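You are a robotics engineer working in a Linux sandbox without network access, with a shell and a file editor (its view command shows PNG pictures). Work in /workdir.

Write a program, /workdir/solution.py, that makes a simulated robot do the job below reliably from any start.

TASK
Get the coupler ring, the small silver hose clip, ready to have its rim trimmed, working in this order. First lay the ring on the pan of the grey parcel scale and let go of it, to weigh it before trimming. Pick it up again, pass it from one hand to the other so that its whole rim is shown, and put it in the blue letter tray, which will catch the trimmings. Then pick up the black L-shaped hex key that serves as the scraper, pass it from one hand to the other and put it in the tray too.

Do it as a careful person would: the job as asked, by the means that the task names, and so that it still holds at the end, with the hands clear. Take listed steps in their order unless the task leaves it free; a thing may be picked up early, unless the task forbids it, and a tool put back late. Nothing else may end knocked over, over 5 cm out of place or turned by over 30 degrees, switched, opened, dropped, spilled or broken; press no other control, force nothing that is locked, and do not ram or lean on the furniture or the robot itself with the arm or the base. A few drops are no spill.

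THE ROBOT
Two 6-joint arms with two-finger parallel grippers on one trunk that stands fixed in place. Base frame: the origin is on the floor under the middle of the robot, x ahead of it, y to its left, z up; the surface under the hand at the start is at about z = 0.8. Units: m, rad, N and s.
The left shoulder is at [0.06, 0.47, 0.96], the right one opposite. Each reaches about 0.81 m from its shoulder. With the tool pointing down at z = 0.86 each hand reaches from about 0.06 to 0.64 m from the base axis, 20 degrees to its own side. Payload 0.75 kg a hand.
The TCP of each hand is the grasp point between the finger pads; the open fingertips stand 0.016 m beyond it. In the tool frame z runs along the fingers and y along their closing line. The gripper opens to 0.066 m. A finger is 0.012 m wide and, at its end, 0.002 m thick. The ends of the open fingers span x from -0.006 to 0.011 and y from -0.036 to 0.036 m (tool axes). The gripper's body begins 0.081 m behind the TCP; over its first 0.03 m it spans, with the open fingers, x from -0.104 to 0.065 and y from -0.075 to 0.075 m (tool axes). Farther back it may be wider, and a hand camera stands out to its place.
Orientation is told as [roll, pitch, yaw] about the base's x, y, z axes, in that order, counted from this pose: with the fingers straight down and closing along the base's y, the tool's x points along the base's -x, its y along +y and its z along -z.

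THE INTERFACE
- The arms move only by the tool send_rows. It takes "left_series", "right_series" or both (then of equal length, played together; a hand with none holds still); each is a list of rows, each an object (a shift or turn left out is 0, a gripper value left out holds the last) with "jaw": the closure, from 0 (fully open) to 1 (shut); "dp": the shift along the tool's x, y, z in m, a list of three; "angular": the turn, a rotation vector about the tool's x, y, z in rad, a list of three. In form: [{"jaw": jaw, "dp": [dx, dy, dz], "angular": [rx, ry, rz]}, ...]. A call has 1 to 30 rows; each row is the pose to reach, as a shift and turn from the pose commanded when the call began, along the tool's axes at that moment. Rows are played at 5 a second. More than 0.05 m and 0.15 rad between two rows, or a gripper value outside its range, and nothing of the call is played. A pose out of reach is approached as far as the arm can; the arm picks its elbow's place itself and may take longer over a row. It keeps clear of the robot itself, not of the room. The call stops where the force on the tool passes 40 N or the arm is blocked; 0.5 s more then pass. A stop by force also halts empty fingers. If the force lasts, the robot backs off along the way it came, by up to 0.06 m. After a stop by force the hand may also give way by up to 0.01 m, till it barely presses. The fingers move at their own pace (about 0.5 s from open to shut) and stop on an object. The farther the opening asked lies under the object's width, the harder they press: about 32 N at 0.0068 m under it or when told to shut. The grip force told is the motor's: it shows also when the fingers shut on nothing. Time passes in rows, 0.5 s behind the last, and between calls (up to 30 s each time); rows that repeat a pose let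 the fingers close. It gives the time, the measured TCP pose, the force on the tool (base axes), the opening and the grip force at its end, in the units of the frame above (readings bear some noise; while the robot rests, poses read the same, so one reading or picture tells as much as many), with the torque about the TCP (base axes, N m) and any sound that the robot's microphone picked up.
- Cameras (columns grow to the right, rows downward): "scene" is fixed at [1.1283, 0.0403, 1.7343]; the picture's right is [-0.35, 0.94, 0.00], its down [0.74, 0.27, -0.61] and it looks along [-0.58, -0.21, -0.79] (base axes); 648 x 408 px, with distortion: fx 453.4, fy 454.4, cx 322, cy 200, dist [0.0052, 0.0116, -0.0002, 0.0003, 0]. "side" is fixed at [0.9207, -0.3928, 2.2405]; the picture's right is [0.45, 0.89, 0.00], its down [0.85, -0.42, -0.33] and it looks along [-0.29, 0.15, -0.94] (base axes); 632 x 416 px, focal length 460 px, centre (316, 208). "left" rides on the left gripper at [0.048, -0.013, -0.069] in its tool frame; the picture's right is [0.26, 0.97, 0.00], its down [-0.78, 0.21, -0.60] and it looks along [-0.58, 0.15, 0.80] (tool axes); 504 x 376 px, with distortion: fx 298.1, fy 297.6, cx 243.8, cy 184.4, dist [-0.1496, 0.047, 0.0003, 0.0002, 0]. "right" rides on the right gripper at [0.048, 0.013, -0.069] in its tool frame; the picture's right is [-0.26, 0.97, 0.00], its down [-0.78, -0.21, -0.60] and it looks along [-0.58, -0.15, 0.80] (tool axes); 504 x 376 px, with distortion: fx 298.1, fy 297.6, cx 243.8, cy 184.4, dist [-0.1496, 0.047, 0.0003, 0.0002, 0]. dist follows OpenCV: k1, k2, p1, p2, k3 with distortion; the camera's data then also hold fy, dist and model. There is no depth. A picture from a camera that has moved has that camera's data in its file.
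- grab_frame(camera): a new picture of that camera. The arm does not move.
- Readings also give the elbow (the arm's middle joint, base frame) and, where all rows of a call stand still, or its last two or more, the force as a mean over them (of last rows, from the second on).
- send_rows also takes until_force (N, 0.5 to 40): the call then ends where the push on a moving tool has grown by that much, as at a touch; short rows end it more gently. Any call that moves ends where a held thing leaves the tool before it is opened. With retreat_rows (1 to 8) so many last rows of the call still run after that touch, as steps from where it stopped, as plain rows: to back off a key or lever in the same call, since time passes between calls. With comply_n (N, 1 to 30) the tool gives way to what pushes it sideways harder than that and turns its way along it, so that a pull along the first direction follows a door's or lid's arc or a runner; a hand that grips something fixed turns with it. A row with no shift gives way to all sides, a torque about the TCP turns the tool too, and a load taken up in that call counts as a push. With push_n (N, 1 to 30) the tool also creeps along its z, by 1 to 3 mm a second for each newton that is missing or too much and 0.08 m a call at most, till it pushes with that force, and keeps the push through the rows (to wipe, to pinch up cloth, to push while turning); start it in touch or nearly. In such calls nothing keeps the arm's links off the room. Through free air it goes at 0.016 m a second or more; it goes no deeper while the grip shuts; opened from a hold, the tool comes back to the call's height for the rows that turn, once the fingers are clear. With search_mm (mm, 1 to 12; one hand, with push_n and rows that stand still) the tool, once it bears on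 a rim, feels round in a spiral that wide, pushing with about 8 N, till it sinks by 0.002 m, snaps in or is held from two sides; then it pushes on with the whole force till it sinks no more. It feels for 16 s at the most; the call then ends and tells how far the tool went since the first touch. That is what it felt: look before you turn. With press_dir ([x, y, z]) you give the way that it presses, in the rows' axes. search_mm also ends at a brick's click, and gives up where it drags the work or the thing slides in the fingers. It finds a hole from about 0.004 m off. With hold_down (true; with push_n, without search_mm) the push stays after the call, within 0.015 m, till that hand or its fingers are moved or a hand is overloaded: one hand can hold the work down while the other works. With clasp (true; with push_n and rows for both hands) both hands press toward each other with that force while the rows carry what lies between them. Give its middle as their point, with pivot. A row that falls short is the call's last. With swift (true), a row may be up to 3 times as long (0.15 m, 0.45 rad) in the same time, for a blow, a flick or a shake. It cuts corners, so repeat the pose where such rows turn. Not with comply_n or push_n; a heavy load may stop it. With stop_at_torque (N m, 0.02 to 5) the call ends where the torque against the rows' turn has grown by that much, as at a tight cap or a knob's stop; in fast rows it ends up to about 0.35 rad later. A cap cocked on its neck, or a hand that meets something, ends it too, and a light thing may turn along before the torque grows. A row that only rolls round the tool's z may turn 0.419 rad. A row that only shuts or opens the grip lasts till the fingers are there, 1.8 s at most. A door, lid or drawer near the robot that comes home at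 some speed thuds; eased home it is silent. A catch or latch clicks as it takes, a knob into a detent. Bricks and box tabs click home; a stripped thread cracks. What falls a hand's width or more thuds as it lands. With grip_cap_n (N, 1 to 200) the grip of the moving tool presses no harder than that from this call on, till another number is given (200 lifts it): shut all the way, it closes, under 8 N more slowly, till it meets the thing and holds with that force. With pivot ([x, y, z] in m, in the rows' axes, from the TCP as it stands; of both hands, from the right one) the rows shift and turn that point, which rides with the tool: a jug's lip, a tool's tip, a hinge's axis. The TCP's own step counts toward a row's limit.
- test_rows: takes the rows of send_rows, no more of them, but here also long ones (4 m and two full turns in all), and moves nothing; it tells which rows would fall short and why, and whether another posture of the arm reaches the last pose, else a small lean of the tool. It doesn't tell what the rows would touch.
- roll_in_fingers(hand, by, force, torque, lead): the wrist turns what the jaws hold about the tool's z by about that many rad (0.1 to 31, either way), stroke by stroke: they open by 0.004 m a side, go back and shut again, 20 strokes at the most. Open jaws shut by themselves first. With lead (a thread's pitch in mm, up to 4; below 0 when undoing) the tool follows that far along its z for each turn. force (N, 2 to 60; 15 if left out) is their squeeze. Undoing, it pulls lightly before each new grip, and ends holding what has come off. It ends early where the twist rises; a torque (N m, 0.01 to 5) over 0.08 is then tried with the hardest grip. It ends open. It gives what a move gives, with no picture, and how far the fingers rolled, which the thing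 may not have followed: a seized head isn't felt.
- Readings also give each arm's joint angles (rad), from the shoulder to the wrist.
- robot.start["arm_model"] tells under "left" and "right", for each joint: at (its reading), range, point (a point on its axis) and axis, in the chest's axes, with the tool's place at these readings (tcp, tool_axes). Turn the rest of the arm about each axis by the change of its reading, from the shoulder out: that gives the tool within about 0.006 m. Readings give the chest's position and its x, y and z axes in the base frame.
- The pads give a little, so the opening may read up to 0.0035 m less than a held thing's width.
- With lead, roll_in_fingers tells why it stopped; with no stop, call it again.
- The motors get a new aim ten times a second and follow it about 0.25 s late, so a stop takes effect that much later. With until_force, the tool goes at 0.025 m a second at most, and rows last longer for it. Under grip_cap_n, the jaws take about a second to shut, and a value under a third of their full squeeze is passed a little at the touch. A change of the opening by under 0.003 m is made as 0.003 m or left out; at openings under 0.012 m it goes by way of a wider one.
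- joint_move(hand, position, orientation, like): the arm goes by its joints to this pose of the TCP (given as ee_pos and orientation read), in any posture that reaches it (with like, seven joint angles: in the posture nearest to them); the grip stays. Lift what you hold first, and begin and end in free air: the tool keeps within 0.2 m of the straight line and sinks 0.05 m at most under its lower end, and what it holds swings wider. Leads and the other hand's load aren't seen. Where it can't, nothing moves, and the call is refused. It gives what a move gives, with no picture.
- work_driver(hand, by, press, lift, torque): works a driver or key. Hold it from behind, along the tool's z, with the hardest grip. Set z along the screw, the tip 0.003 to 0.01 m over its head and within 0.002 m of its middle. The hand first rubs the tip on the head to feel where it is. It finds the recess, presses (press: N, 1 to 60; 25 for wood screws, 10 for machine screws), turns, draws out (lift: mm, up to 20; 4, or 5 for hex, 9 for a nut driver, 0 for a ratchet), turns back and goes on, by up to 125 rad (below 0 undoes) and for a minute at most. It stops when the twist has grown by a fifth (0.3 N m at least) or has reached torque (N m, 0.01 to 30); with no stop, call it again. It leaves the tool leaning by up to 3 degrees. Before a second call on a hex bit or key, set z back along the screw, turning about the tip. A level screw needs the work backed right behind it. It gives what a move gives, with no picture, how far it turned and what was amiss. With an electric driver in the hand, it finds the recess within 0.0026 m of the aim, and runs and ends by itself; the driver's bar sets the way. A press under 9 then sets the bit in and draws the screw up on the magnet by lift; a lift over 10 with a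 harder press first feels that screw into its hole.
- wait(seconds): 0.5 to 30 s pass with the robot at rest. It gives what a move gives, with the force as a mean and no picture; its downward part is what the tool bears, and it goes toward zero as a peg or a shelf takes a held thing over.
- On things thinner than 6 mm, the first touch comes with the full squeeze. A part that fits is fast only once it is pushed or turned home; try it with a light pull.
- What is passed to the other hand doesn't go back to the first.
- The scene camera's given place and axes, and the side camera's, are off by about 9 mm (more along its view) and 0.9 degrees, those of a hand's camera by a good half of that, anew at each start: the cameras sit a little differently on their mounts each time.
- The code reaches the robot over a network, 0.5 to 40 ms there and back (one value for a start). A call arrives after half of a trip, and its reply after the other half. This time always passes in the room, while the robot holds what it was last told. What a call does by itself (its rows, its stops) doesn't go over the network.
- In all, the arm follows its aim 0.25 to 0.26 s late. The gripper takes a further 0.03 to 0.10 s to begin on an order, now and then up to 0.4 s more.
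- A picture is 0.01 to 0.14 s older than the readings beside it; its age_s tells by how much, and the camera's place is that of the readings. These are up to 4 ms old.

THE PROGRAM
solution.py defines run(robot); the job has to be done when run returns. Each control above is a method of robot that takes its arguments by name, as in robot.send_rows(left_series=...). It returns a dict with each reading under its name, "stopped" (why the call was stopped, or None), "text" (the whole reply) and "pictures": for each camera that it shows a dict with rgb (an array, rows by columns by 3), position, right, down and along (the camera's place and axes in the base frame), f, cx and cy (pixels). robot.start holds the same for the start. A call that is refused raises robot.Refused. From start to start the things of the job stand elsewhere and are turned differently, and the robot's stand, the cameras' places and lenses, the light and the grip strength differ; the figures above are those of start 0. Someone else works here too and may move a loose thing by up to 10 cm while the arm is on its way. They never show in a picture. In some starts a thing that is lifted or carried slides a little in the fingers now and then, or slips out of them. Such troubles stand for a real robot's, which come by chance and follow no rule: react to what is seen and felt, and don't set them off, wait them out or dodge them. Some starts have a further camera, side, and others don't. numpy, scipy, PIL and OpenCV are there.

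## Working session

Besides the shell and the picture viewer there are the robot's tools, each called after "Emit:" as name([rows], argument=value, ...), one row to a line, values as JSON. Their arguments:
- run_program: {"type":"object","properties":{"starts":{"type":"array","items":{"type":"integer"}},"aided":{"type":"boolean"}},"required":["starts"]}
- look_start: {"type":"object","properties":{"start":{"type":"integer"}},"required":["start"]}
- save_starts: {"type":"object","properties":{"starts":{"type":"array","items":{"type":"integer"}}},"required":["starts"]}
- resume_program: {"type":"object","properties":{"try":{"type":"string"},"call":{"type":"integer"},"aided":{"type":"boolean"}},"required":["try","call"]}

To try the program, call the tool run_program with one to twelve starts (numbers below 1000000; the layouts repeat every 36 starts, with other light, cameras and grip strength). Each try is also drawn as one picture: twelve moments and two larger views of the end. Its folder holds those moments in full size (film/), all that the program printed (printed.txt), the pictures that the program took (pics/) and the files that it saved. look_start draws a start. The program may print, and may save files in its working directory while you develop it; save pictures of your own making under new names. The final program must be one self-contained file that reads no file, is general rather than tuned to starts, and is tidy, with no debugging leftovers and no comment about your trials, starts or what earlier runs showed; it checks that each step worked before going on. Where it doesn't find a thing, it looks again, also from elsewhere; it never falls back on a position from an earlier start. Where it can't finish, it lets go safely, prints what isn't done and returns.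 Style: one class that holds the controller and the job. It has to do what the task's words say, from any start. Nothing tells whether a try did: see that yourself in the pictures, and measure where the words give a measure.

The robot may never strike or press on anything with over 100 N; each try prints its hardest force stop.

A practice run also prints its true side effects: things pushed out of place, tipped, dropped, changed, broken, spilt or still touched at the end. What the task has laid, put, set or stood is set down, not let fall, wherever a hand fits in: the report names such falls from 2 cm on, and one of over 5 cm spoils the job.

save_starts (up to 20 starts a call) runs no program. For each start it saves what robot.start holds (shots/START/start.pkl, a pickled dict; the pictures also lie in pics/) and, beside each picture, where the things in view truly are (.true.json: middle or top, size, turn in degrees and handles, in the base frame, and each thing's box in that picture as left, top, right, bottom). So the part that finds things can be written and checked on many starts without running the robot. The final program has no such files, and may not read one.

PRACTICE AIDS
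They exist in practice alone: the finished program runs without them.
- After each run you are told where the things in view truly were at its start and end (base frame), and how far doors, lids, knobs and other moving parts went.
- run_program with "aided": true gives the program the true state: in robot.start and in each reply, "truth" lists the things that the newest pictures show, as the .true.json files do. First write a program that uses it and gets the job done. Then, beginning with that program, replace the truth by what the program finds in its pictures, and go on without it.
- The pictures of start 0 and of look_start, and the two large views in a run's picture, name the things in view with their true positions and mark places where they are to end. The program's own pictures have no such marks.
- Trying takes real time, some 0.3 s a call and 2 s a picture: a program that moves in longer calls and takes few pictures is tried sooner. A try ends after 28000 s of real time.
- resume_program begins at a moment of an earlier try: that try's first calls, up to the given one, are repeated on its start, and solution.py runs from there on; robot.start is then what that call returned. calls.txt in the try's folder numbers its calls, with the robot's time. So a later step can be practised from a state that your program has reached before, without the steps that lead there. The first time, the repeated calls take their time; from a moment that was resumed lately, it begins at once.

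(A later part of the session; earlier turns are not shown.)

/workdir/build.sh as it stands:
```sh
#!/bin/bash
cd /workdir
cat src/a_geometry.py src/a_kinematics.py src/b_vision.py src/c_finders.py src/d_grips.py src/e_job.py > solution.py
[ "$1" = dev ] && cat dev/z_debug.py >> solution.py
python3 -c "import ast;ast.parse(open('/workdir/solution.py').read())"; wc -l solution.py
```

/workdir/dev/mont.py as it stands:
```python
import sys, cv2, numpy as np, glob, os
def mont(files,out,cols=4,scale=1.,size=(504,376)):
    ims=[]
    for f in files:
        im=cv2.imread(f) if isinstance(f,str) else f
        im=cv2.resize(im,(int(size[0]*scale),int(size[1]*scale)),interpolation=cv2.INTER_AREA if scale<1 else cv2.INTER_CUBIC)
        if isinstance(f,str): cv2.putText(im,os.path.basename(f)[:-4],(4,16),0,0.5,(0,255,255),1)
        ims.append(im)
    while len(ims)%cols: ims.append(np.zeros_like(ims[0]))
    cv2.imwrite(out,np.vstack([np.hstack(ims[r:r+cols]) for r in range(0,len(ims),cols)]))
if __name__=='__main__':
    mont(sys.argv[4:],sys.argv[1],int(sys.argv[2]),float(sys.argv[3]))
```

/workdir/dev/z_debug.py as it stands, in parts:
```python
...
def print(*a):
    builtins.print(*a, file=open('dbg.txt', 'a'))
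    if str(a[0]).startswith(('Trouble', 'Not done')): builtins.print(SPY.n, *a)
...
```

Emit:
run_program(starts=[1008,1011,1014,1017,1020,1023,1026,1029,1032,1035,1038,1041])

```text
start 1008: the program ran to its end; ended at 421 s after 177 calls; force stops 0; side effects: none; picture: runs/032_start1008/film.png
truly, at the start (base frame, m): hose clip middle [0.337, 0.019, 0.806], turned -90.0 degrees; parcel scale pan top [0.353, -0.27, 0.818], turned -90.0 degrees; rack letter tray top [0.751, -0.181, 0.804], turned 48.0 degrees; hex key middle [0.303, -0.105, 0.802], turned -147.0 degrees; parcel scale middle [0.335, -0.27, 0.809], turned -90.0 degrees; parcel scale tare button middle [0.249, -0.325, 0.819], slid to -0.0 (shut 0.0, open 0.002)
truly, at the end (base frame, m): hose clip middle [0.341, -0.24, 0.824], turned 159.0 degrees; parcel scale pan top [0.353, -0.27, 0.818], turned -90.0 degrees; rack letter tray top [0.751, -0.181, 0.804], turned 48.0 degrees; hex key middle [0.303, -0.105, 0.802], turned -147.0 degrees; parcel scale tare button middle [0.249, -0.325, 0.819], slid to -0.0 (shut 0.0, open 0.002); parcel scale middle [0.335, -0.27, 0.809], turned -90.0 degrees
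truly, parts that move: parcel scale tare button slides from 0 (shut) to 2 (open) mm: -0 at the start, -0 to -0 on the way, -0 at the end
Done: getting ready
Done: weighing the ring
Trouble in passing the ring and putting it in the tray: the left hand can't get at the ring
Trouble in passing the ring and putting it in the tray: the left hand can't get at the ring
Trouble in passing the ring and putting it in the tray: the left hand can't get at the ring
Trouble in passing the ring and putting it in the tray: the left hand can't get at the ring
Trouble in passing the ring and putting it in the tray: the left hand can't get at the ring
Trouble in passing the ring and putting it in the tray: the left hand can't get at the ring
Trouble in passing the ring and putting it in the tray: the left hand can't get at the ring
Trouble in passing the ring and putting it in the tray: the left hand can't get at the ring
Trouble in passing the ring and putting it in the tray: the left hand can't get at the ring
Trouble in passing the ring and putting it in the tray: the left hand can't get at the ring
Trouble in passing the ring and putting it in the tray: the left hand can't get at the ring
Trouble in passing the ring and putting it in the tray: the left hand can't get at the ring
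Not done: passing the ring and putting it in the tray; passing the key and putting it in the tray; checking the tray

start 1011: the program ran to its end; ended at 360 s after 227 calls; force stops 0; side effects: none; picture: runs/032_start1011/film.png
truly, at the start (base frame, m): hose clip middle [0.24, 0.063, 0.806], turned 81.0 degrees; parcel scale pan top [0.383, -0.22, 0.818], turned -90.0 degrees; rack letter tray top [0.724, -0.168, 0.804], turned -173.0 degrees; hex key middle [0.297, -0.039, 0.802], turned 3.0 degrees; parcel scale tare button middle [0.279, -0.275, 0.819], slid to -0.0 (shut 0.0, open 0.002); parcel scale middle [0.365, -0.22, 0.809], turned -90.0 degrees
truly, at the end (base frame, m): hose clip middle [0.651, -0.189, 0.809], turned 68.0 degrees; parcel scale pan top [0.382, -0.22, 0.818], turned -90.0 degrees; rack letter tray top [0.725, -0.167, 0.804], turned -173.0 degrees; hex key middle [0.69, -0.283, 0.806], turned 159.0 degrees; parcel scale tare button middle [0.278, -0.275, 0.819], slid to -0.0 (shut 0.0, open 0.002); parcel scale middle [0.364, -0.22, 0.809], turned -90.0 degrees
truly, parts that move: parcel scale tare button slides from 0 (shut) to 2 (open) mm: -0 at the start, -0 to -0 on the way, -0 at the end; station emergency stop slides from 0 (shut) to 7 (open) mm: 0 at the start, 0 to 0 on the way, 0 at the end; station stop button slides from 0 (shut) to 4 (open) mm: -0 at the start, -0 to -0 on the way, -0 at the end; station start button slides from 0 (shut) to 4 (open) mm: -0 at the start, -0 to -0 on the way, -0 at the end
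Done: getting ready
Done: weighing the ring
Trouble in passing the ring and putting it in the tray: the ring is no longer where it was
Done: passing the ring and putting it in the tray
Done: passing the key and putting it in the tray
Done: checking the tray

start 1014: the program ran to its end; ended at 286 s after 180 calls; force stops 0; side effects: none; picture: runs/032_start1014/film.png
truly, at the start (base frame, m): hose clip middle [0.343, 0.272, 0.806], turned 44.0 degrees; parcel scale pan top [0.343, 0.003, 0.818], turned -90.0 degrees; rack letter tray top [0.723, 0.151, 0.804], turned -47.0 degrees; hex key middle [0.37, 0.161, 0.802], turned 78.0 degrees; parcel scale tare button middle [0.239, -0.052, 0.819], slid to -0.0 (shut 0.0, open 0.002); parcel scale middle [0.325, 0.003, 0.809], turned -90.0 degrees
truly, at the end (base frame, m): hose clip middle [0.657, 0.192, 0.809], turned -10.0 degrees; parcel scale pan top [0.343, 0.004, 0.818], turned -90.0 degrees; rack letter tray top [0.731, 0.153, 0.804], turned -47.0 degrees; hex key middle [0.611, 0.112, 0.806], turned 110.0 degrees; parcel scale tare button middle [0.239, -0.051, 0.819], slid to -0.0 (shut 0.0, open 0.002)
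truly, parts that move: parcel scale tare button slides from 0 (shut) to 2 (open) mm: -0 at the start, -0 to -0 on the way, -0 at the end; main switch turns from 0 (shut) to 90 (open) degrees: 90 at the start, 90 to 90 on the way, 90 at the end; direction switch turns from 0 (shut) to 90 (open) degrees: 0 at the start, 0 to 0 on the way, 0 at the end; station start button slides from 0 (shut) to 4 (open) mm: -0 at the start, -0 to -0 on the way, -0 at the end; station stop button slides from 0 (shut) to 4 (open) mm: -0 at the start, -0 to -0 on the way, -0 at the end; station emergency stop slides from 0 (shut) to 7 (open) mm: 0 at the start, 0 to 0 on the way, 0 at the end
Done: getting ready
Done: weighing the ring
Done: passing the ring and putting it in the tray
Done: passing the key and putting it in the tray
Done: checking the tray

start 1017: the program ran to its end; ended at 415 s after 258 calls; force stops 2, the hardest at 40 N; side effects: none; picture: runs/032_start1017/film.png
truly, at the start (base frame, m): hose clip middle [0.39, 0.119, 0.806], turned -152.0 degrees; parcel scale pan top [0.358, -0.17, 0.818], turned -90.0 degrees; rack letter tray top [0.682, -0.113, 0.804], turned -5.0 degrees; hex key middle [0.29, 0.129, 0.802], turned -153.0 degrees; parcel scale tare button middle [0.254, -0.225, 0.819], slid to -0.0 (shut 0.0, open 0.002); parcel scale middle [0.34, -0.17, 0.809], turned -90.0 degrees
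truly, at the end (base frame, m): hose clip middle [0.621, -0.157, 0.809], turned -59.0 degrees; parcel scale pan top [0.357, -0.17, 0.818], turned -90.0 degrees; rack letter tray top [0.695, -0.098, 0.804], turned -4.0 degrees; hex key middle [0.635, -0.236, 0.806], turned -1.0 degrees; parcel scale tare button middle [0.253, -0.225, 0.819], slid to -0.0 (shut 0.0, open 0.002); parcel scale middle [0.339, -0.17, 0.809], turned -90.0 degrees
truly, parts that move: parcel scale tare button slides from 0 (shut) to 2 (open) mm: -0 at the start, -0 to -0 on the way, -0 at the end; station emergency stop slides from 0 (shut) to 7 (open) mm: 0 at the start, 0 to 0 on the way, 0 at the end
Done: getting ready
Done: weighing the ring
Trouble in passing the ring and putting it in the tray: the ring slipped out of the left hand
Trouble in passing the ring and putting it in the tray: the ring is no longer where it was
Done: passing the ring and putting it in the tray
Trouble in passing the key and putting it in the tray: the key slipped out of the left hand
Done: passing the key and putting it in the tray
Done: checking the tray

start 1020: the program ran to its end; ended at 290 s after 173 calls; force stops 0; side effects: none; picture: runs/032_start1020/film.png
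truly, at the start (base frame, m): hose clip middle [0.439, 0.102, 0.806], turned -30.0 degrees; parcel scale pan top [0.343, -0.246, 0.818], turned -90.0 degrees; rack letter tray top [0.705, -0.165, 0.804], turned -6.0 degrees; hex key middle [0.259, -0.061, 0.802], turned -105.0 degrees; parcel scale middle [0.325, -0.246, 0.809], turned -90.0 degrees; parcel scale tare button middle [0.239, -0.301, 0.819], slid to -0.0 (shut 0.0, open 0.002); letter tray middle [0.705, -0.165, 0.832], turned -6.0 degrees
truly, at the end (base frame, m): hose clip middle [0.626, -0.179, 0.809], turned -46.0 degrees; parcel scale pan top [0.344, -0.246, 0.818], turned -90.0 degrees; rack letter tray top [0.706, -0.165, 0.804], turned -6.0 degrees; hex key middle [0.652, -0.248, 0.806], turned 67.0 degrees; parcel scale tare button middle [0.239, -0.301, 0.819], slid to -0.0 (shut 0.0, open 0.002); parcel scale middle [0.326, -0.246, 0.809], turned -90.0 degrees
truly, parts that move: parcel scale tare button slides from 0 (shut) to 2 (open) mm: -0 at the start, -0 to -0 on the way, -0 at the end; station emergency stop slides from 0 (shut) to 7 (open) mm: 0 at the start, 0 to 0 on the way, 0 at the end; station stop button slides from 0 (shut) to 4 (open) mm: -0 at the start, -0 to -0 on the way, -0 at the end; station start button slides from 0 (shut) to 4 (open) mm: -0 at the start, -0 to -0 on the way, -0 at the end; direction switch turns from 0 (shut) to 90 (open) degrees: 0 at the start, 0 to 0 on the way, 0 at the end
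Done: getting ready
Done: weighing the ring
Done: passing the ring and putting it in the tray
Done: passing the key and putting it in the tray
Done: checking the tray

start 1023: the program ran to its end; ended at 271 s after 169 calls; force stops 0; side effects: none; picture: runs/032_start1023/film.png
truly, at the start (base frame, m): hose clip middle [0.389, 0.06, 0.806], turned -45.0 degrees; parcel scale pan top [0.343, -0.111, 0.818], turned -90.0 degrees; rack letter tray top [0.658, 0.125, 0.804], turned -67.0 degrees; hex key middle [0.291, 0.033, 0.802], turned -6.0 degrees; parcel scale middle [0.325, -0.111, 0.809], turned -90.0 degrees; parcel scale tare button middle [0.239, -0.166, 0.819], slid to -0.0 (shut 0.0, open 0.002); letter tray middle [0.658, 0.125, 0.832], turned -67.0 degrees
truly, at the end (base frame, m): hose clip middle [0.553, 0.088, 0.809], turned -100.0 degrees; parcel scale pan top [0.344, -0.111, 0.818], turned -90.0 degrees; rack letter tray top [0.671, 0.116, 0.804], turned -66.0 degrees; hex key middle [0.572, 0.141, 0.806], turned 14.0 degrees; parcel scale tare button middle [0.24, -0.166, 0.819], slid to -0.0 (shut 0.0, open 0.002); parcel scale middle [0.326, -0.111, 0.809], turned -90.0 degrees
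truly, parts that move: parcel scale tare button slides from 0 (shut) to 2 (open) mm: -0 at the start, -0 to -0 on the way, -0 at the end
Done: getting ready
Done: weighing the ring
Done: passing the ring and putting it in the tray
Done: passing the key and putting it in the tray
Done: checking the tray

start 1026: the program ran to its end; ended at 289 s after 177 calls; force stops 0; side effects: none; picture: runs/032_start1026/film.png
truly, at the start (base frame, m): hose clip middle [0.251, -0.049, 0.806], turned 13.0 degrees; parcel scale pan top [0.343, -0.256, 0.818], turned -90.0 degrees; rack letter tray top [0.731, -0.099, 0.804], turned -23.0 degrees; hex key middle [0.302, 0.069, 0.802], turned -154.0 degrees; parcel scale middle [0.325, -0.256, 0.809], turned -90.0 degrees; parcel scale tare button middle [0.239, -0.311, 0.819], slid to -0.0 (shut 0.0, open 0.002)
truly, at the end (base frame, m): hose clip middle [0.665, -0.2, 0.809], turned 1.0 degrees; parcel scale pan top [0.343, -0.256, 0.818], turned -90.0 degrees; rack letter tray top [0.734, -0.098, 0.804], turned -23.0 degrees; hex key middle [0.615, -0.16, 0.806], turned -110.0 degrees; parcel scale tare button middle [0.239, -0.311, 0.819], slid to -0.0 (shut 0.0, open 0.002); parcel scale middle [0.325, -0.256, 0.809], turned -90.0 degrees
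truly, parts that move: parcel scale tare button slides from 0 (shut) to 2 (open) mm: -0 at the start, -0 to -0 on the way, -0 at the end; station stop button slides from 0 (shut) to 4 (open) mm: -0 at the start, -0 to -0 on the way, -0 at the end; station start button slides from 0 (shut) to 4 (open) mm: -0 at the start, -0 to -0 on the way, -0 at the end; station emergency stop slides from 0 (shut) to 7 (open) mm: 0 at the start, 0 to 0 on the way, 0 at the end; direction switch turns from 0 (shut) to 90 (open) degrees: 0 at the start, 0 to 0 on the way, 0 at the end; main switch turns from 0 (shut) to 90 (open) degrees: 90 at the start, 90 to 90 on the way, 90 at the end
Done: getting ready
Done: weighing the ring
Done: passing the ring and putting it in the tray
Done: passing the key and putting it in the tray
Done: checking the tray

start 1029: the program ran to its end; ended at 345 s after 216 calls; force stops 7, the hardest at 40 N; side effects: none; picture: runs/032_start1029/film.png
truly, at the start (base frame, m): hose clip middle [0.332, 0.057, 0.806], turned 155.0 degrees; parcel scale pan top [0.388, -0.22, 0.818], turned -90.0 degrees; rack letter tray top [0.706, -0.185, 0.804], turned -38.0 degrees; hex key middle [0.258, -0.025, 0.802], turned 103.0 degrees; parcel scale middle [0.37, -0.22, 0.809], turned -90.0 degrees; parcel scale tare button middle [0.284, -0.275, 0.819], slid to -0.0 (shut 0.0, open 0.002); letter tray middle [0.706, -0.185, 0.832], turned -38.0 degrees
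truly, at the end (base frame, m): hose clip middle [0.654, -0.278, 0.809], turned 156.0 degrees; parcel scale pan top [0.388, -0.22, 0.818], turned -90.0 degrees; rack letter tray top [0.715, -0.189, 0.804], turned -37.0 degrees; hex key middle [0.618, -0.216, 0.806], turned 43.0 degrees; parcel scale tare button middle [0.284, -0.275, 0.819], slid to -0.0 (shut 0.0, open 0.002); parcel scale middle [0.37, -0.22, 0.809], turned -90.0 degrees
truly, parts that move: parcel scale tare button slides from 0 (shut) to 2 (open) mm: -0 at the start, -0 to -0 on the way, -0 at the end; station emergency stop slides from 0 (shut) to 7 (open) mm: 0 at the start, 0 to 0 on the way, 0 at the end; barcode scanner trigger turns from 0 (shut) to 12 (open) degrees: -0 at the start, -0 to -0 on the way, -0 at the end
Done: getting ready
Done: weighing the ring
Done: passing the ring and putting it in the tray
Trouble in passing the key and putting it in the tray: the key is no longer where it was
Trouble in passing the key and putting it in the tray: the key slipped out of the left hand
Done: passing the key and putting it in the tray
Done: checking the tray

start 1032: the program ran to its end; ended at 348 s after 222 calls; force stops 0; side effects: none; picture: runs/032_start1032/film.png
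truly, at the start (base frame, m): hose clip middle [0.23, 0.15, 0.806], turned 172.0 degrees; parcel scale pan top [0.343, -0.068, 0.818], turned -90.0 degrees; rack letter tray top [0.665, 0.168, 0.804], turned 116.0 degrees; hex key middle [0.367, 0.089, 0.802], turned 159.0 degrees; parcel scale middle [0.325, -0.068, 0.809], turned -90.0 degrees; parcel scale tare button middle [0.239, -0.123, 0.819], slid to -0.0 (shut 0.0, open 0.002); letter tray middle [0.665, 0.168, 0.832], turned 116.0 degrees
truly, at the end (base frame, m): hose clip middle [0.614, 0.186, 0.809], turned 115.0 degrees; parcel scale pan top [0.343, -0.068, 0.818], turned -90.0 degrees; rack letter tray top [0.661, 0.162, 0.804], turned 116.0 degrees; hex key middle [0.544, 0.115, 0.806], turned -39.0 degrees; parcel scale tare button middle [0.239, -0.124, 0.819], slid to -0.0 (shut 0.0, open 0.002); parcel scale middle [0.325, -0.068, 0.809], turned -90.0 degrees
truly, parts that move: parcel scale tare button slides from 0 (shut) to 2 (open) mm: -0 at the start, -0 to -0 on the way, -0 at the end; direction switch turns from 0 (shut) to 90 (open) degrees: 0 at the start, 0 to 0 on the way, 0 at the end; station start button slides from 0 (shut) to 4 (open) mm: -0 at the start, -0 to -0 on the way, -0 at the end; main switch turns from 0 (shut) to 90 (open) degrees: 90 at the start, 90 to 90 on the way, 90 at the end; station stop button slides from 0 (shut) to 4 (open) mm: -0 at the start, -0 to -0 on the way, -0 at the end; station emergency stop slides from 0 (shut) to 7 (open) mm: 0 at the start, 0 to 0 on the way, 0 at the end
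Done: getting ready
Done: weighing the ring
Done: passing the ring and putting it in the tray
Done: passing the key and putting it in the tray
Done: checking the tray

start 1035: the program ran to its end; ended at 320 s after 201 calls; force stops 4, the hardest at 40 N; side effects: none; picture: runs/032_start1035/film.png
truly, at the start (base frame, m): hose clip middle [0.273, 0.092, 0.806], turned -129.0 degrees; parcel scale pan top [0.343, -0.212, 0.818], turned -90.0 degrees; rack letter tray top [0.647, -0.216, 0.804], turned 16.0 degrees; hex key middle [0.304, -0.015, 0.802], turned -55.0 degrees; parcel scale middle [0.325, -0.212, 0.809], turned -90.0 degrees; parcel scale tare button middle [0.239, -0.267, 0.819], slid to -0.0 (shut 0.0, open 0.002); letter tray middle [0.647, -0.216, 0.832], turned 16.0 degrees
truly, at the end (base frame, m): hose clip middle [0.622, -0.197, 0.809], turned -101.0 degrees; parcel scale pan top [0.343, -0.212, 0.818], turned -90.0 degrees; rack letter tray top [0.653, -0.219, 0.804], turned 16.0 degrees; hex key middle [0.645, -0.313, 0.806], turned 55.0 degrees; parcel scale tare button middle [0.239, -0.267, 0.819], slid to -0.0 (shut 0.0, open 0.002); parcel scale middle [0.325, -0.212, 0.809], turned -90.0 degrees
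truly, parts that move: parcel scale tare button slides from 0 (shut) to 2 (open) mm: -0 at the start, -0 to -0 on the way, -0 at the end; station emergency stop slides from 0 (shut) to 7 (open) mm: 0 at the start, 0 to 0 on the way, 0 at the end; station stop button slides from 0 (shut) to 4 (open) mm: -0 at the start, -0 to -0 on the way, -0 at the end
Done: getting ready
Done: weighing the ring
Done: passing the ring and putting it in the tray
Trouble in passing the key and putting it in the tray: the left hand shut to 0.0000 m, so not on the key
Done: passing the key and putting it in the tray
Done: checking the tray

start 1038: the program ran to its end; ended at 345 s after 215 calls; force stops 0; side effects: none; picture: runs/032_start1038/film.png
truly, at the start (base frame, m): hose clip middle [0.415, -0.07, 0.806], turned -104.0 degrees; parcel scale pan top [0.343, -0.266, 0.818], turned -90.0 degrees; rack letter tray top [0.695, -0.16, 0.804], turned -163.0 degrees; hex key middle [0.279, -0.089, 0.802], turned -115.0 degrees; parcel scale middle [0.325, -0.266, 0.809], turned -90.0 degrees; parcel scale tare button middle [0.239, -0.321, 0.819], slid to -0.0 (shut 0.0, open 0.002)
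truly, at the end (base frame, m): hose clip middle [0.625, -0.193, 0.809], turned -48.0 degrees; parcel scale pan top [0.342, -0.266, 0.818], turned -90.0 degrees; rack letter tray top [0.697, -0.155, 0.804], turned -163.0 degrees; hex key middle [0.686, -0.283, 0.806], turned 17.0 degrees; parcel scale tare button middle [0.238, -0.321, 0.819], slid to -0.0 (shut 0.0, open 0.002); parcel scale middle [0.324, -0.266, 0.809], turned -90.0 degrees
truly, parts that move: parcel scale tare button slides from 0 (shut) to 2 (open) mm: -0 at the start, -0 to -0 on the way, -0 at the end; station stop button slides from 0 (shut) to 4 (open) mm: -0 at the start, -0 to -0 on the way, -0 at the end; station start button slides from 0 (shut) to 4 (open) mm: -0 at the start, -0 to -0 on the way, -0 at the end; direction switch turns from 0 (shut) to 90 (open) degrees: 0 at the start, 0 to 0 on the way, 0 at the end; station emergency stop slides from 0 (shut) to 7 (open) mm: 0 at the start, 0 to 0 on the way, 0 at the end; main switch turns from 0 (shut) to 90 (open) degrees: 90 at the start, 90 to 90 on the way, 90 at the end
Done: getting ready
Done: weighing the ring
Done: passing the ring and putting it in the tray
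Done: passing the key and putting it in the tray
Done: checking the tray

start 1041: the program ran to its end; ended at 298 s after 183 calls; force stops 0; side effects: none; picture: runs/032_start1041/film.png
truly, at the start (base frame, m): hose clip middle [0.299, 0.187, 0.806], turned 0.0 degrees; parcel scale pan top [0.343, -0.189, 0.818], turned -90.0 degrees; rack letter tray top [0.725, -0.11, 0.804], turned 148.0 degrees; hex key middle [0.443, 0.044, 0.802], turned -146.0 degrees; parcel scale middle [0.325, -0.189, 0.809], turned -90.0 degrees; parcel scale tare button middle [0.239, -0.244, 0.819], slid to -0.0 (shut 0.0, open 0.002)
truly, at the end (base frame, m): hose clip middle [0.651, -0.217, 0.809], turned 170.0 degrees; parcel scale pan top [0.343, -0.189, 0.818], turned -90.0 degrees; rack letter tray top [0.72, -0.12, 0.804], turned 148.0 degrees; hex key middle [0.63, -0.163, 0.806], turned 49.0 degrees; parcel scale tare button middle [0.239, -0.244, 0.819], slid to -0.0 (shut 0.0, open 0.002); parcel scale middle [0.325, -0.189, 0.809], turned -90.0 degrees
truly, parts that move: parcel scale tare button slides from 0 (shut) to 2 (open) mm: -0 at the start, -0 to -0 on the way, -0 at the end; station emergency stop slides from 0 (shut) to 7 (open) mm: 0 at the start, 0 to 0 on the way, 0 at the end; station stop button slides from 0 (shut) to 4 (open) mm: -0 at the start, -0 to -0 on the way, -0 at the end; station start button slides from 0 (shut) to 4 (open) mm: -0 at the start, -0 to -0 on the way, -0 at the end; direction switch turns from 0 (shut) to 90 (open) degrees: 0 at the start, 0 to 0 on the way, 0 at the end; main switch turns from 0 (shut) to 90 (open) degrees: 90 at the start, 90 to 90 on the way, 90 at the end
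Done: getting ready
Done: weighing the ring
Done: passing the ring and putting it in the tray
Done: passing the key and putting it in the tray
Done: checking the tray
```

```bash
cd /workdir; cp solution.py /tmp/solution_032.py; cp -r src /tmp/src_bak_032; ./build.sh dev && python3 dev/names.py; sed -n 1,200p runs/032_start1008/calls.txt | cut -c1-110 | sed -n '30,80p'
```

```text
1727 solution.py
undefined set()
no such attr set() unused methods set()
unused set()
long lines 12
30 61.5 s send_rows
31 62.3 s send_rows
32 63.0 s send_rows
33 63.8 s send_rows
34 65.2 s send_rows
35 67.0 s send_rows
36 69.0 s send_rows
37 69.0 s grab_frame
38 69.5 s grab_frame
39 75.0 s send_rows
40 75.9 s send_rows
41 75.9 s grab_frame
42 78.5 s send_rows
43 79.3 s send_rows
44 80.0 s send_rows
45 80.8 s send_rows
46 81.5 s send_rows
47 82.3 s send_rows
48 83.0 s send_rows
49 83.8 s send_rows
50 84.5 s send_rows
51 85.3 s send_rows
52 86.2 s send_rows
53 89.2 s send_rows
54 90.2 s send_rows
55 91.9 s send_rows
56 92.0 s grab_frame
57 96.0 s wait
58 96.1 s grab_frame
59 103.7 s send_rows
60 108.4 s send_rows
61 109.3 s send_rows
62 109.3 s grab_frame
63 111.4 s send_rows
64 116.0 s send_rows
65 116.9 s send_rows
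66 119.7 s send_rows
67 119.7 s grab_frame
68 126.7 s send_rows
69 131.3 s send_rows
70 132.2 s send_rows
71 132.3 s grab_frame
72 137.5 s send_rows
73 138.4 s send_rows
74 141.0 s send_rows
75 141.0 s grab_frame
76 147.9 s send_rows
77 152.6 s send_rows
78 153.5 s send_rows
79 153.6 s grab_frame
80 158.7 s send_rows
```

View /workdir/runs/032_start1008/film.png

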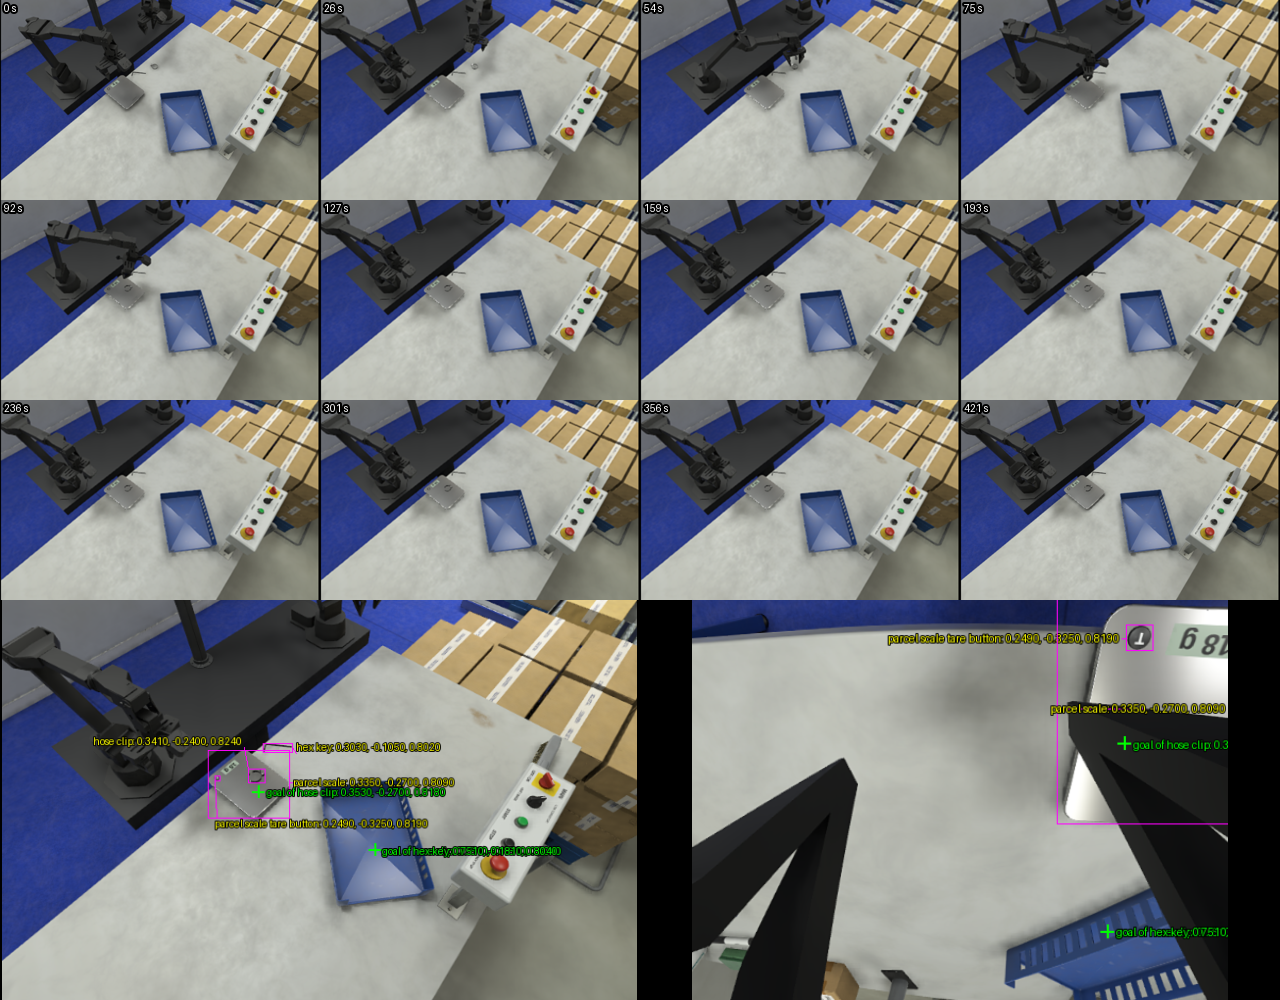

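Emit:
run_program(starts=[1008], aided=true)

```text
start 1008: the program ran to its end; ended at 296 s after 182 calls; force stops 0; side effects: none; picture: runs/033_start1008/film.png
truly, at the start (base frame, m): hose clip middle [0.337, 0.019, 0.806], turned -90.0 degrees; parcel scale pan top [0.353, -0.27, 0.818], turned -90.0 degrees; rack letter tray top [0.751, -0.181, 0.804], turned 48.0 degrees; hex key middle [0.303, -0.105, 0.802], turned -147.0 degrees; parcel scale middle [0.335, -0.27, 0.809], turned -90.0 degrees; parcel scale tare button middle [0.249, -0.325, 0.819], slid to -0.0 (shut 0.0, open 0.002)
truly, at the end (base frame, m): hose clip middle [0.629, -0.152, 0.809], turned -77.0 degrees; parcel scale pan top [0.353, -0.27, 0.818], turned -90.0 degrees; rack letter tray top [0.727, -0.159, 0.804], turned 44.0 degrees; hex key middle [0.615, -0.105, 0.806], turned 55.0 degrees; parcel scale tare button middle [0.249, -0.325, 0.819], slid to -0.0 (shut 0.0, open 0.002); parcel scale middle [0.335, -0.27, 0.809], turned -90.0 degrees
truly, parts that move: parcel scale tare button slides from 0 (shut) to 2 (open) mm: -0 at the start, -0 to -0 on the way, -0 at the end; station stop button slides from 0 (shut) to 4 (open) mm: -0 at the start, -0 to -0 on the way, -0 at the end; station emergency stop slides from 0 (shut) to 7 (open) mm: 0 at the start, 0 to 0 on the way, 0 at the end; station start button slides from 0 (shut) to 4 (open) mm: -0 at the start, -0 to -0 on the way, -0 at the end
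```

```bash
cd /workdir; grep -v "box " runs/033_start1008/dbg.txt | cut -c1-150 | head -100
```

```text
[8] t14 survey right tray
[9] t14 survey left scale
Done: getting ready
[12] t23 find ring
  [14] sight ring q 0.55 sup 0.66 shown 1.00 at [0.335 0.021 0.805] off [24. -6. -1.]
[14] t26 survey left scale
[14] t26 pick_up left ring
  [16] look_closer ring sup 0.66 shown 1.00 moved [13.2  2.3 10.9] rot [-1. -0.  0.] hturn 0
  [18] look_closer ring sup 0.63 shown 1.00 moved [ 0.3  0.1 -3.3] rot [-0.  1.  0.] hturn 4
  [20] look_closer ring sup 0.67 shown 1.00 moved [-2.4 -2.  -3.3] rot [ 1. -3.  0.] hturn -4
  [27] touched, off goal mm [-0.5 -1.2 -0.9] tilt 30
  [28] grasp w 0.0406 in hand [ 3.5  0.  12.5]
  [31] look_at_hold ring sup 0.71 shown 0.80 moved [-2.3 -1.2 -0.7] rot [ 1. -1.  0.] hturn -0
[31] t55 put left ring scale
  place cost 10.5 tilt 40 at [ 0.302 -0.213  0.84 ]
  [34] look_at_hold ring sup 0.81 shown 0.80 moved [ 0.1 -0.1 -0.1] rot [ 0. -0.  0.] hturn 0
  [48] touched, off goal mm [ 0.5 -0.5 -6.6] tilt 40
[50] t77 find ring
  [54] sight ring q 1.06 sup 0.63 shown 1.00 at [ 0.286 -0.205  0.824] off [-19.  16.   0.]
Done: weighing the ring
[55] t90 find ring
  [56] sight ring q 1.08 sup 0.62 shown 1.00 at [ 0.286 -0.205  0.824] off [-19.  16.  -1.]
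[56] t90 survey right tray
[56] t90 pick_up left ring
  [61] look_closer ring sup 0.59 shown 1.00 moved [ 16.5 -16.   -5.9] rot [ 1. -1.  0.] hturn 4
  [63] look_closer ring sup 0.62 shown 1.00 moved [ 5.   1.  -0.7] rot [-1. -1.  0.] hturn 0
  [65] look_closer ring sup 0.68 shown 1.00 moved [ 0.3 -0.3  0.7] rot [-1. -2. -0.] hturn -4
  [73] touched, off goal mm [ 1.4 -1.   2.2] tilt 45
  [74] grasp w 0.0409 in hand [ 3.5 -0.  13. ]
  [78] look_at_hold ring sup 0.77 shown 0.78 moved [-1.3  2.  -0.2] rot [5. 1. 0.] hturn 8
[78] t121 hand_over left ring
  [81] look_at_hold ring sup 0.63 shown 0.78 moved [-0.7 -0.9 -0.3] rot [ 1.  1. -0.] hturn 8
  [85] watch ring sup 0.57 shown 1.00 moved [ 8.6  0.7 14.6] rot [-0. -5. -0.] hturn 8
  [87] watch ring sup 0.64 shown 1.00 moved [ 2.7 -8.6  1.7] rot [ 0. -2.  0.] hturn 8
  [89] watch ring sup 0.63 shown 1.00 moved [-1.2 -1.7 -2. ] rot [ 0. -1.  0.] hturn 4
    (move took 4 calls, left 3.3 mm of 2.4)
  [94] watch ring sup 0.62 shown 1.00 moved [ 1.1 -0.7  0.6] rot [0. 0. 0.] hturn 4
  [96] watch ring sup 0.63 shown 1.00 moved [-0.4  0.4  0.7] rot [-0. -0. -0.] hturn 4
  [97] grasp w 0.0409 in hand [ 4.6 -0.2 10.6]
[101] t160 put right ring tray
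  place cost 5.6 tilt 24 at [ 0.65  -0.178  0.823]
  [105] look_at_hold ring sup 0.65 shown 0.76 moved [0.3 0.7 0.1] rot [-0. -1. -0.] hturn 4
  [110] touched, off goal mm [-1.1 -0.2  6. ] tilt 24
[112] t176 find ring
  [116] sight ring q 1.17 sup 0.65 shown 1.00 at [ 0.634 -0.166  0.8  ] off [-15.  11. -10.]
Done: passing the ring and putting it in the tray
[116] t183 find key
  [118] sight key q 0.84 sup 0.90 shown 1.00 at [ 0.267 -0.098  0.795] off [ 7. -3. -8.]
[118] t186 survey right tray
[118] t186 pick_up left key
  [123] look_closer key sup 0.92 shown 1.00 moved [23.4 -0.8 -0.2] rot [-0. -0.  1.] hturn 1
  [126] look_closer key sup 0.93 shown 1.00 moved [ 2.1  1.5 -0.9] rot [-1. -0.  1.] hturn 1
  [129] look_closer key sup 0.92 shown 1.00 moved [ 1.  -0.2 -2.9] rot [-2. -1.  0.] hturn 0
  [136] touched, off goal mm [-0.6 -0.   2.3] tilt 5
  [137] grasp w 0.0045 in hand [20.5 -0.  14.4]
[139] t218 hand_over left key
  [145] watch key sup 0.80 shown 0.94 moved [12.4 -3.7 15.6] rot [ 3. -0.  2.] hturn 2
  [148] watch key sup 0.82 shown 1.00 moved [ -3.6 -15.8 -10.7] rot [ 2. -5.  1.] hturn 1
  [150] watch key sup 0.75 shown 0.83 moved [8.3 1.6 8.4] rot [ 0. -0. -1.] hturn -1
  [152] watch key sup 0.79 shown 0.94 moved [-3.6 -0.4 -2. ] rot [ 1. -0.  0.] hturn 0
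  [155] watch key sup 0.83 shown 0.91 moved [ 0.6 -1.1  0.4] rot [ 0. -0.  0.] hturn 0
  [156] grasp w 0.0048 in hand [ 53.6  -1.5 -13.1]
[160] t260 put right key tray
  place cost 15.6 tilt 24 at [ 0.611 -0.095  0.823]
  [170] touched, off goal mm [-0.1  0.4  4. ] tilt 24
[172] t277 find key
  [176] sight key q 1.47 sup 0.82 shown 1.00 at [ 0.601 -0.09   0.799] off [-18.  10.  -8.]
Done: passing the key and putting it in the tray
[176] t284 find ring
  [178] sight ring q 1.22 sup 0.66 shown 1.00 at [ 0.612 -0.147  0.8  ] off [-14.  -2.  -0.]
[178] t286 find key
  [180] sight key q 1.46 sup 0.81 shown 1.00 at [ 0.6  -0.09  0.8 ] off [-19.  10.   1.]
Done: checking the tray
calls 182 cpu 50 lag {'left': [[-1.0, 28.0, 2.0, 3.0, 4.0, -0.0], [-3.0, 10.0, -1.0, -5.0, -4.0, -4.0]], 'right': [[2.0, 27.0, 17.0, -1.0, 1.0, 2.0], 
```

```bash
cd /workdir; ls runs/032_start1008/pics | grep png | tr '\n' ' '; cat dev/t_calls.py
```

```text
000_left.png 000_right.png 000_scene.png 000_side.png 002_left.png 004_right.png 005_scene.png 009_right.png 010_right.png 014_left.png 017_left.png 021_right.png 025_right.png 030_right.png 032_right.png 045_right.png 046_scene.png 050_right.png 068_right.png 070_right.png 076_left.png 082_right.png 087_left.png 092_right.png 097_left.png 101_scene.png 104_right.png 105_right.png 109_left.png 112_right.png 117_left.png 122_right.png 127_left.png 131_right.png 136_left.png 139_scene.png 141_right.png 142_right.png 146_left.png 149_right.png 154_left.png 158_right.png 163_left.png 167_right.png 172_left.png 175_scene.png 177_right.png 178_right.png 181_left.png 185_right.png 189_left.png 194_right.png 198_left.png 203_right.png 207_left.png import sys; sys.path.insert(0,'/workdir/dev')
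from lib import *
run,a,b,h=sys.argv[1],int(sys.argv[2]),int(sys.argv[3]),sys.argv[4]
L=pickle.load(open(f'runs/{run}/log.pkl','rb'))
for n,name,kw,r in L:
    if a<=n<=b and h+'_ee_pos' in r:
        T=tool_of(r,h); rows=kw.get(h+'_series',[])
        print(n,name[:5],len(rows),'pos',(T[:3,3]*1e3).round(1),'str %.4f'%np.linalg.norm(wrist_vector(h,T)),'F',np.array(r[h+'_wrist_force']).round(0),'w %.4f'%r[h+'_gripper_width'],'j',np.array(r[h+'_joint angles']).round(3)[[0,1,3,4,5,6]], (r.get('stopped') or '')[:20])
```

```bash
cd /workdir; python3 - <<'EOF'
import pickle
L=pickle.load(open('runs/033_start1008/log.pkl','rb'))
last=None
for n,name,kw,r in L:
    t=r.get('truth')
    if t:
        t=t['things'] if isinstance(t,dict) else t
        for x in t:
            if x['name']=='rack letter tray':
                s=(x['top'],x['yaw'])
                if s!=last: print(n,name,s)
                last=s
EOF
python3 dev/t_calls.py 033_start1008 101 116 right; python3 dev/t_calls.py 033_start1008 160 176 right; grep "box tray" runs/033_start1008/dbg.txt | tail -12; python3 dev/mont.py v/a.png 3 1 runs/033_start1008/ov_{008,105,116,176,178,180}.jpg
```

```text
1 joint_move ([0.751, -0.181, 0.804], 48.0)
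106 send_rows ([0.752, -0.181, 0.804], 47.0)
107 send_rows ([0.755, -0.179, 0.804], 47.0)
108 send_rows ([0.756, -0.179, 0.804], 47.0)
109 send_rows ([0.757, -0.179, 0.804], 47.0)
110 send_rows ([0.755, -0.18, 0.804], 47.0)
111 send_rows ([0.752, -0.179, 0.804], 47.0)
164 send_rows ([0.734, -0.165, 0.804], 44.0)
166 send_rows ([0.733, -0.164, 0.804], 44.0)
167 send_rows ([0.734, -0.163, 0.804], 44.0)
168 send_rows ([0.735, -0.162, 0.804], 44.0)
170 send_rows ([0.733, -0.162, 0.804], 44.0)
171 send_rows ([0.728, -0.159, 0.804], 44.0)
172 send_rows ([0.727, -0.159, 0.804], 44.0)
101 send_ 0 pos [ 434.3  -21.  1013. ] str 0.4964 F [ 6.  5. -5.] w 0.0409 j [0.576 0.532 1.417 1.389 1.079 1.286] 
103 send_ 20 pos [ 610.9 -135.9  919. ] str 0.5924 F [-32. -13.  -5.] w 0.0409 j [ 0.429  0.941  0.614  0.401  1.267 -0.215] 
104 send_ 6 pos [ 649.5 -179.   909.6] str 0.6014 F [-4. -0.  2.] w 0.0409 j [ 0.398  1.03   0.442  0.204  1.311 -0.522] 
106 send_ 5 pos [ 646.  -179.3  828.4] str 0.5898 F [29. 12.  4.] w 0.0409 j [ 0.4    1.058  0.656  0.227  1.098 -0.569] 
107 send_ 1 pos [ 649.8 -177.3  828.5] str 0.5884 F [23.  9. 12.] w 0.0409 j [ 0.4    1.051  0.679  0.236  1.054 -0.581] 
108 send_ 1 pos [ 650.3 -177.1  828.5] str 0.5884 F [18.  6. 12.] w 0.0409 j [ 0.4    1.051  0.679  0.236  1.051 -0.581] 
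109 send_ 1 pos [ 650.8 -176.9  828.3] str 0.5880 F [-0. -1. 12.] w 0.0409 j [ 0.4    1.049  0.681  0.236  1.045 -0.581] 
110 send_ 1 pos [ 648.7 -178.3  828.7] str 0.5883 F [-16.  -7.   2.] w 0.0409 j [ 0.4    1.049  0.679  0.23   1.063 -0.571] 
111 send_ 1 pos [ 648.9 -179.2  829.4] str 0.5885 F [-7. -4.  1.] w 0.0566 j [ 0.398  1.049  0.675  0.227  1.068 -0.571] 
112 send_ 11 pos [ 629.3 -187.4  918.3] str 0.5845 F [36. 15.  3.] w 0.0568 j [ 0.398  0.866  0.728  0.216  1.206 -0.536] 
113 send_ 1 pos [ 628.9 -187.5  918. ] str 0.5831 F [34. 16.  2.] w 0.0658 j [ 0.398  0.86   0.742  0.216  1.194 -0.536] 
114 send_ 20 pos [ 591.5 -151.4  961.2] str 0.5780 F [26. 20.  2.] w 0.0658 j [ 0.682  0.777  0.805 -0.483  1.253 -2.03 ] 
115 send_ 2 pos [ 590.9 -149.   965.5] str 0.5779 F [24. 20.  3.] w 0.0658 j [ 0.695  0.77   0.81  -0.513  1.248 -2.077] 
160 send_ 0 pos [431.3 -23.6 984.8] str 0.4442 F [ 4.  3. -6.] w 0.0048 j [0.63  0.443 1.693 1.695 0.799 1.11 ] 
162 send_ 20 pos [526.6 -32.4 927.5] str 0.5752 F [-26. -15.  -2.] w 0.0048 j [0.578 0.848 0.838 0.663 1.136 0.14 ] 
163 send_ 10 pos [608.3 -97.7 900.5] str 0.6021 F [-2. -0. -1.] w 0.0048 j [ 0.553  1.054  0.422  0.148  1.29  -0.356] 
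164 send_ 5 pos [608.2 -98.9 829.7] str 0.5928 F [4. 1. 0.] w 0.0048 j [ 0.555  1.077  0.611  0.154  1.089 -0.382] 
165 send_ 1 pos [610.9 -96.2 830.5] str 0.5928 F [ 1. -2.  6.] w 0.0048 j [ 0.555  1.079  0.611  0.155  1.07  -0.394] 
166 send_ 1 pos [611.1 -96.4 826.3] str 0.5920 F [11.  5.  8.] w 0.0048 j [ 0.555  1.08   0.623  0.155  1.056 -0.4  ] 
167 send_ 1 pos [612.8 -95.1 826. ] str 0.5917 F [20. 11. 10.] w 0.0048 j [ 0.555  1.08   0.627  0.157  1.038 -0.396] 
168 send_ 1 pos [613.6 -94.2 826. ] str 0.5919 F [19. 10. 12.] w 0.0048 j [ 0.555  1.08   0.628  0.157  1.031 -0.396] 
169 send_ 1 pos [614.4 -93.7 826.2] str 0.5917 F [16.  8. 15.] w 0.0048 j [ 0.557  1.08   0.628  0.159  1.025 -0.396] 
170 send_ 1 pos [611.  -95.  826.7] str 0.5918 F [-17. -12.   2.] w 0.0048 j [ 0.557  1.079  0.627  0.157  1.047 -0.396] 
171 send_ 1 pos [612.1 -96.6 827.1] str 0.5919 F [ 3. -0.  4.] w 0.0204 j [ 0.553  1.079  0.625  0.159  1.049 -0.394] 
172 send_ 11 pos [ 591.8 -109.9  920.2] str 0.5846 F [34. 20.  3.] w 0.0207 j [ 0.553  0.864  0.73   0.147  1.166 -0.372] 
173 send_ 1 pos [ 590.5 -110.   921.8] str 0.5841 F [-6. -3. -8.] w 0.0658 j [ 0.553  0.86   0.728  0.15   1.171 -0.379] 
174 send_ 20 pos [558.8 -79.  964.7] str 0.5895 F [20. 19.  0.] w 0.0658 j [ 0.803  0.846  0.663 -0.475  1.299 -2.059] 
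175 send_ 2 pos [557.8 -78.2 968.8] str 0.5898 F [-2. -4. -7.] w 0.0658 j [ 0.812  0.845  0.66  -0.496  1.304 -2.122] 
  [5] box tray sup 0.47 shown 1.00 at [ 0.79  -0.169  0.8  ] tilt 0.1
  [5] box tray sup 0.70 shown 1.00 at [ 0.728 -0.176  0.816] tilt 0.1
  [5] box tray sup 0.47 shown 1.00 at [ 0.79  -0.169  0.799] tilt 0.1
  [8] box tray sup 0.76 shown 0.68 at [ 0.745 -0.158  0.797] tilt 1.6
  [8] box tray sup 0.69 shown 0.71 at [ 0.756 -0.112  0.812] tilt 1.6
  [8] box tray sup 0.55 shown 0.76 at [ 0.695 -0.114  0.806] tilt 1.3
  [8] box tray sup 0.49 shown 0.72 at [ 0.766 -0.116  0.8  ] tilt 1.3
  [9] box tray sup 0.76 shown 0.68 at [ 0.743 -0.157  0.799] tilt 1.4
  [116] box tray sup 0.83 shown 0.34 at [ 0.744 -0.181  0.795] tilt 0.9
  [176] box tray sup 0.90 shown 0.35 at [ 0.719 -0.158  0.789] tilt 0.1
  [178] box tray sup 0.88 shown 0.35 at [ 0.718 -0.161  0.793] tilt 1.4
  [180] box tray sup 0.91 shown 0.35 at [ 0.718 -0.157  0.789] tilt 0.1
```

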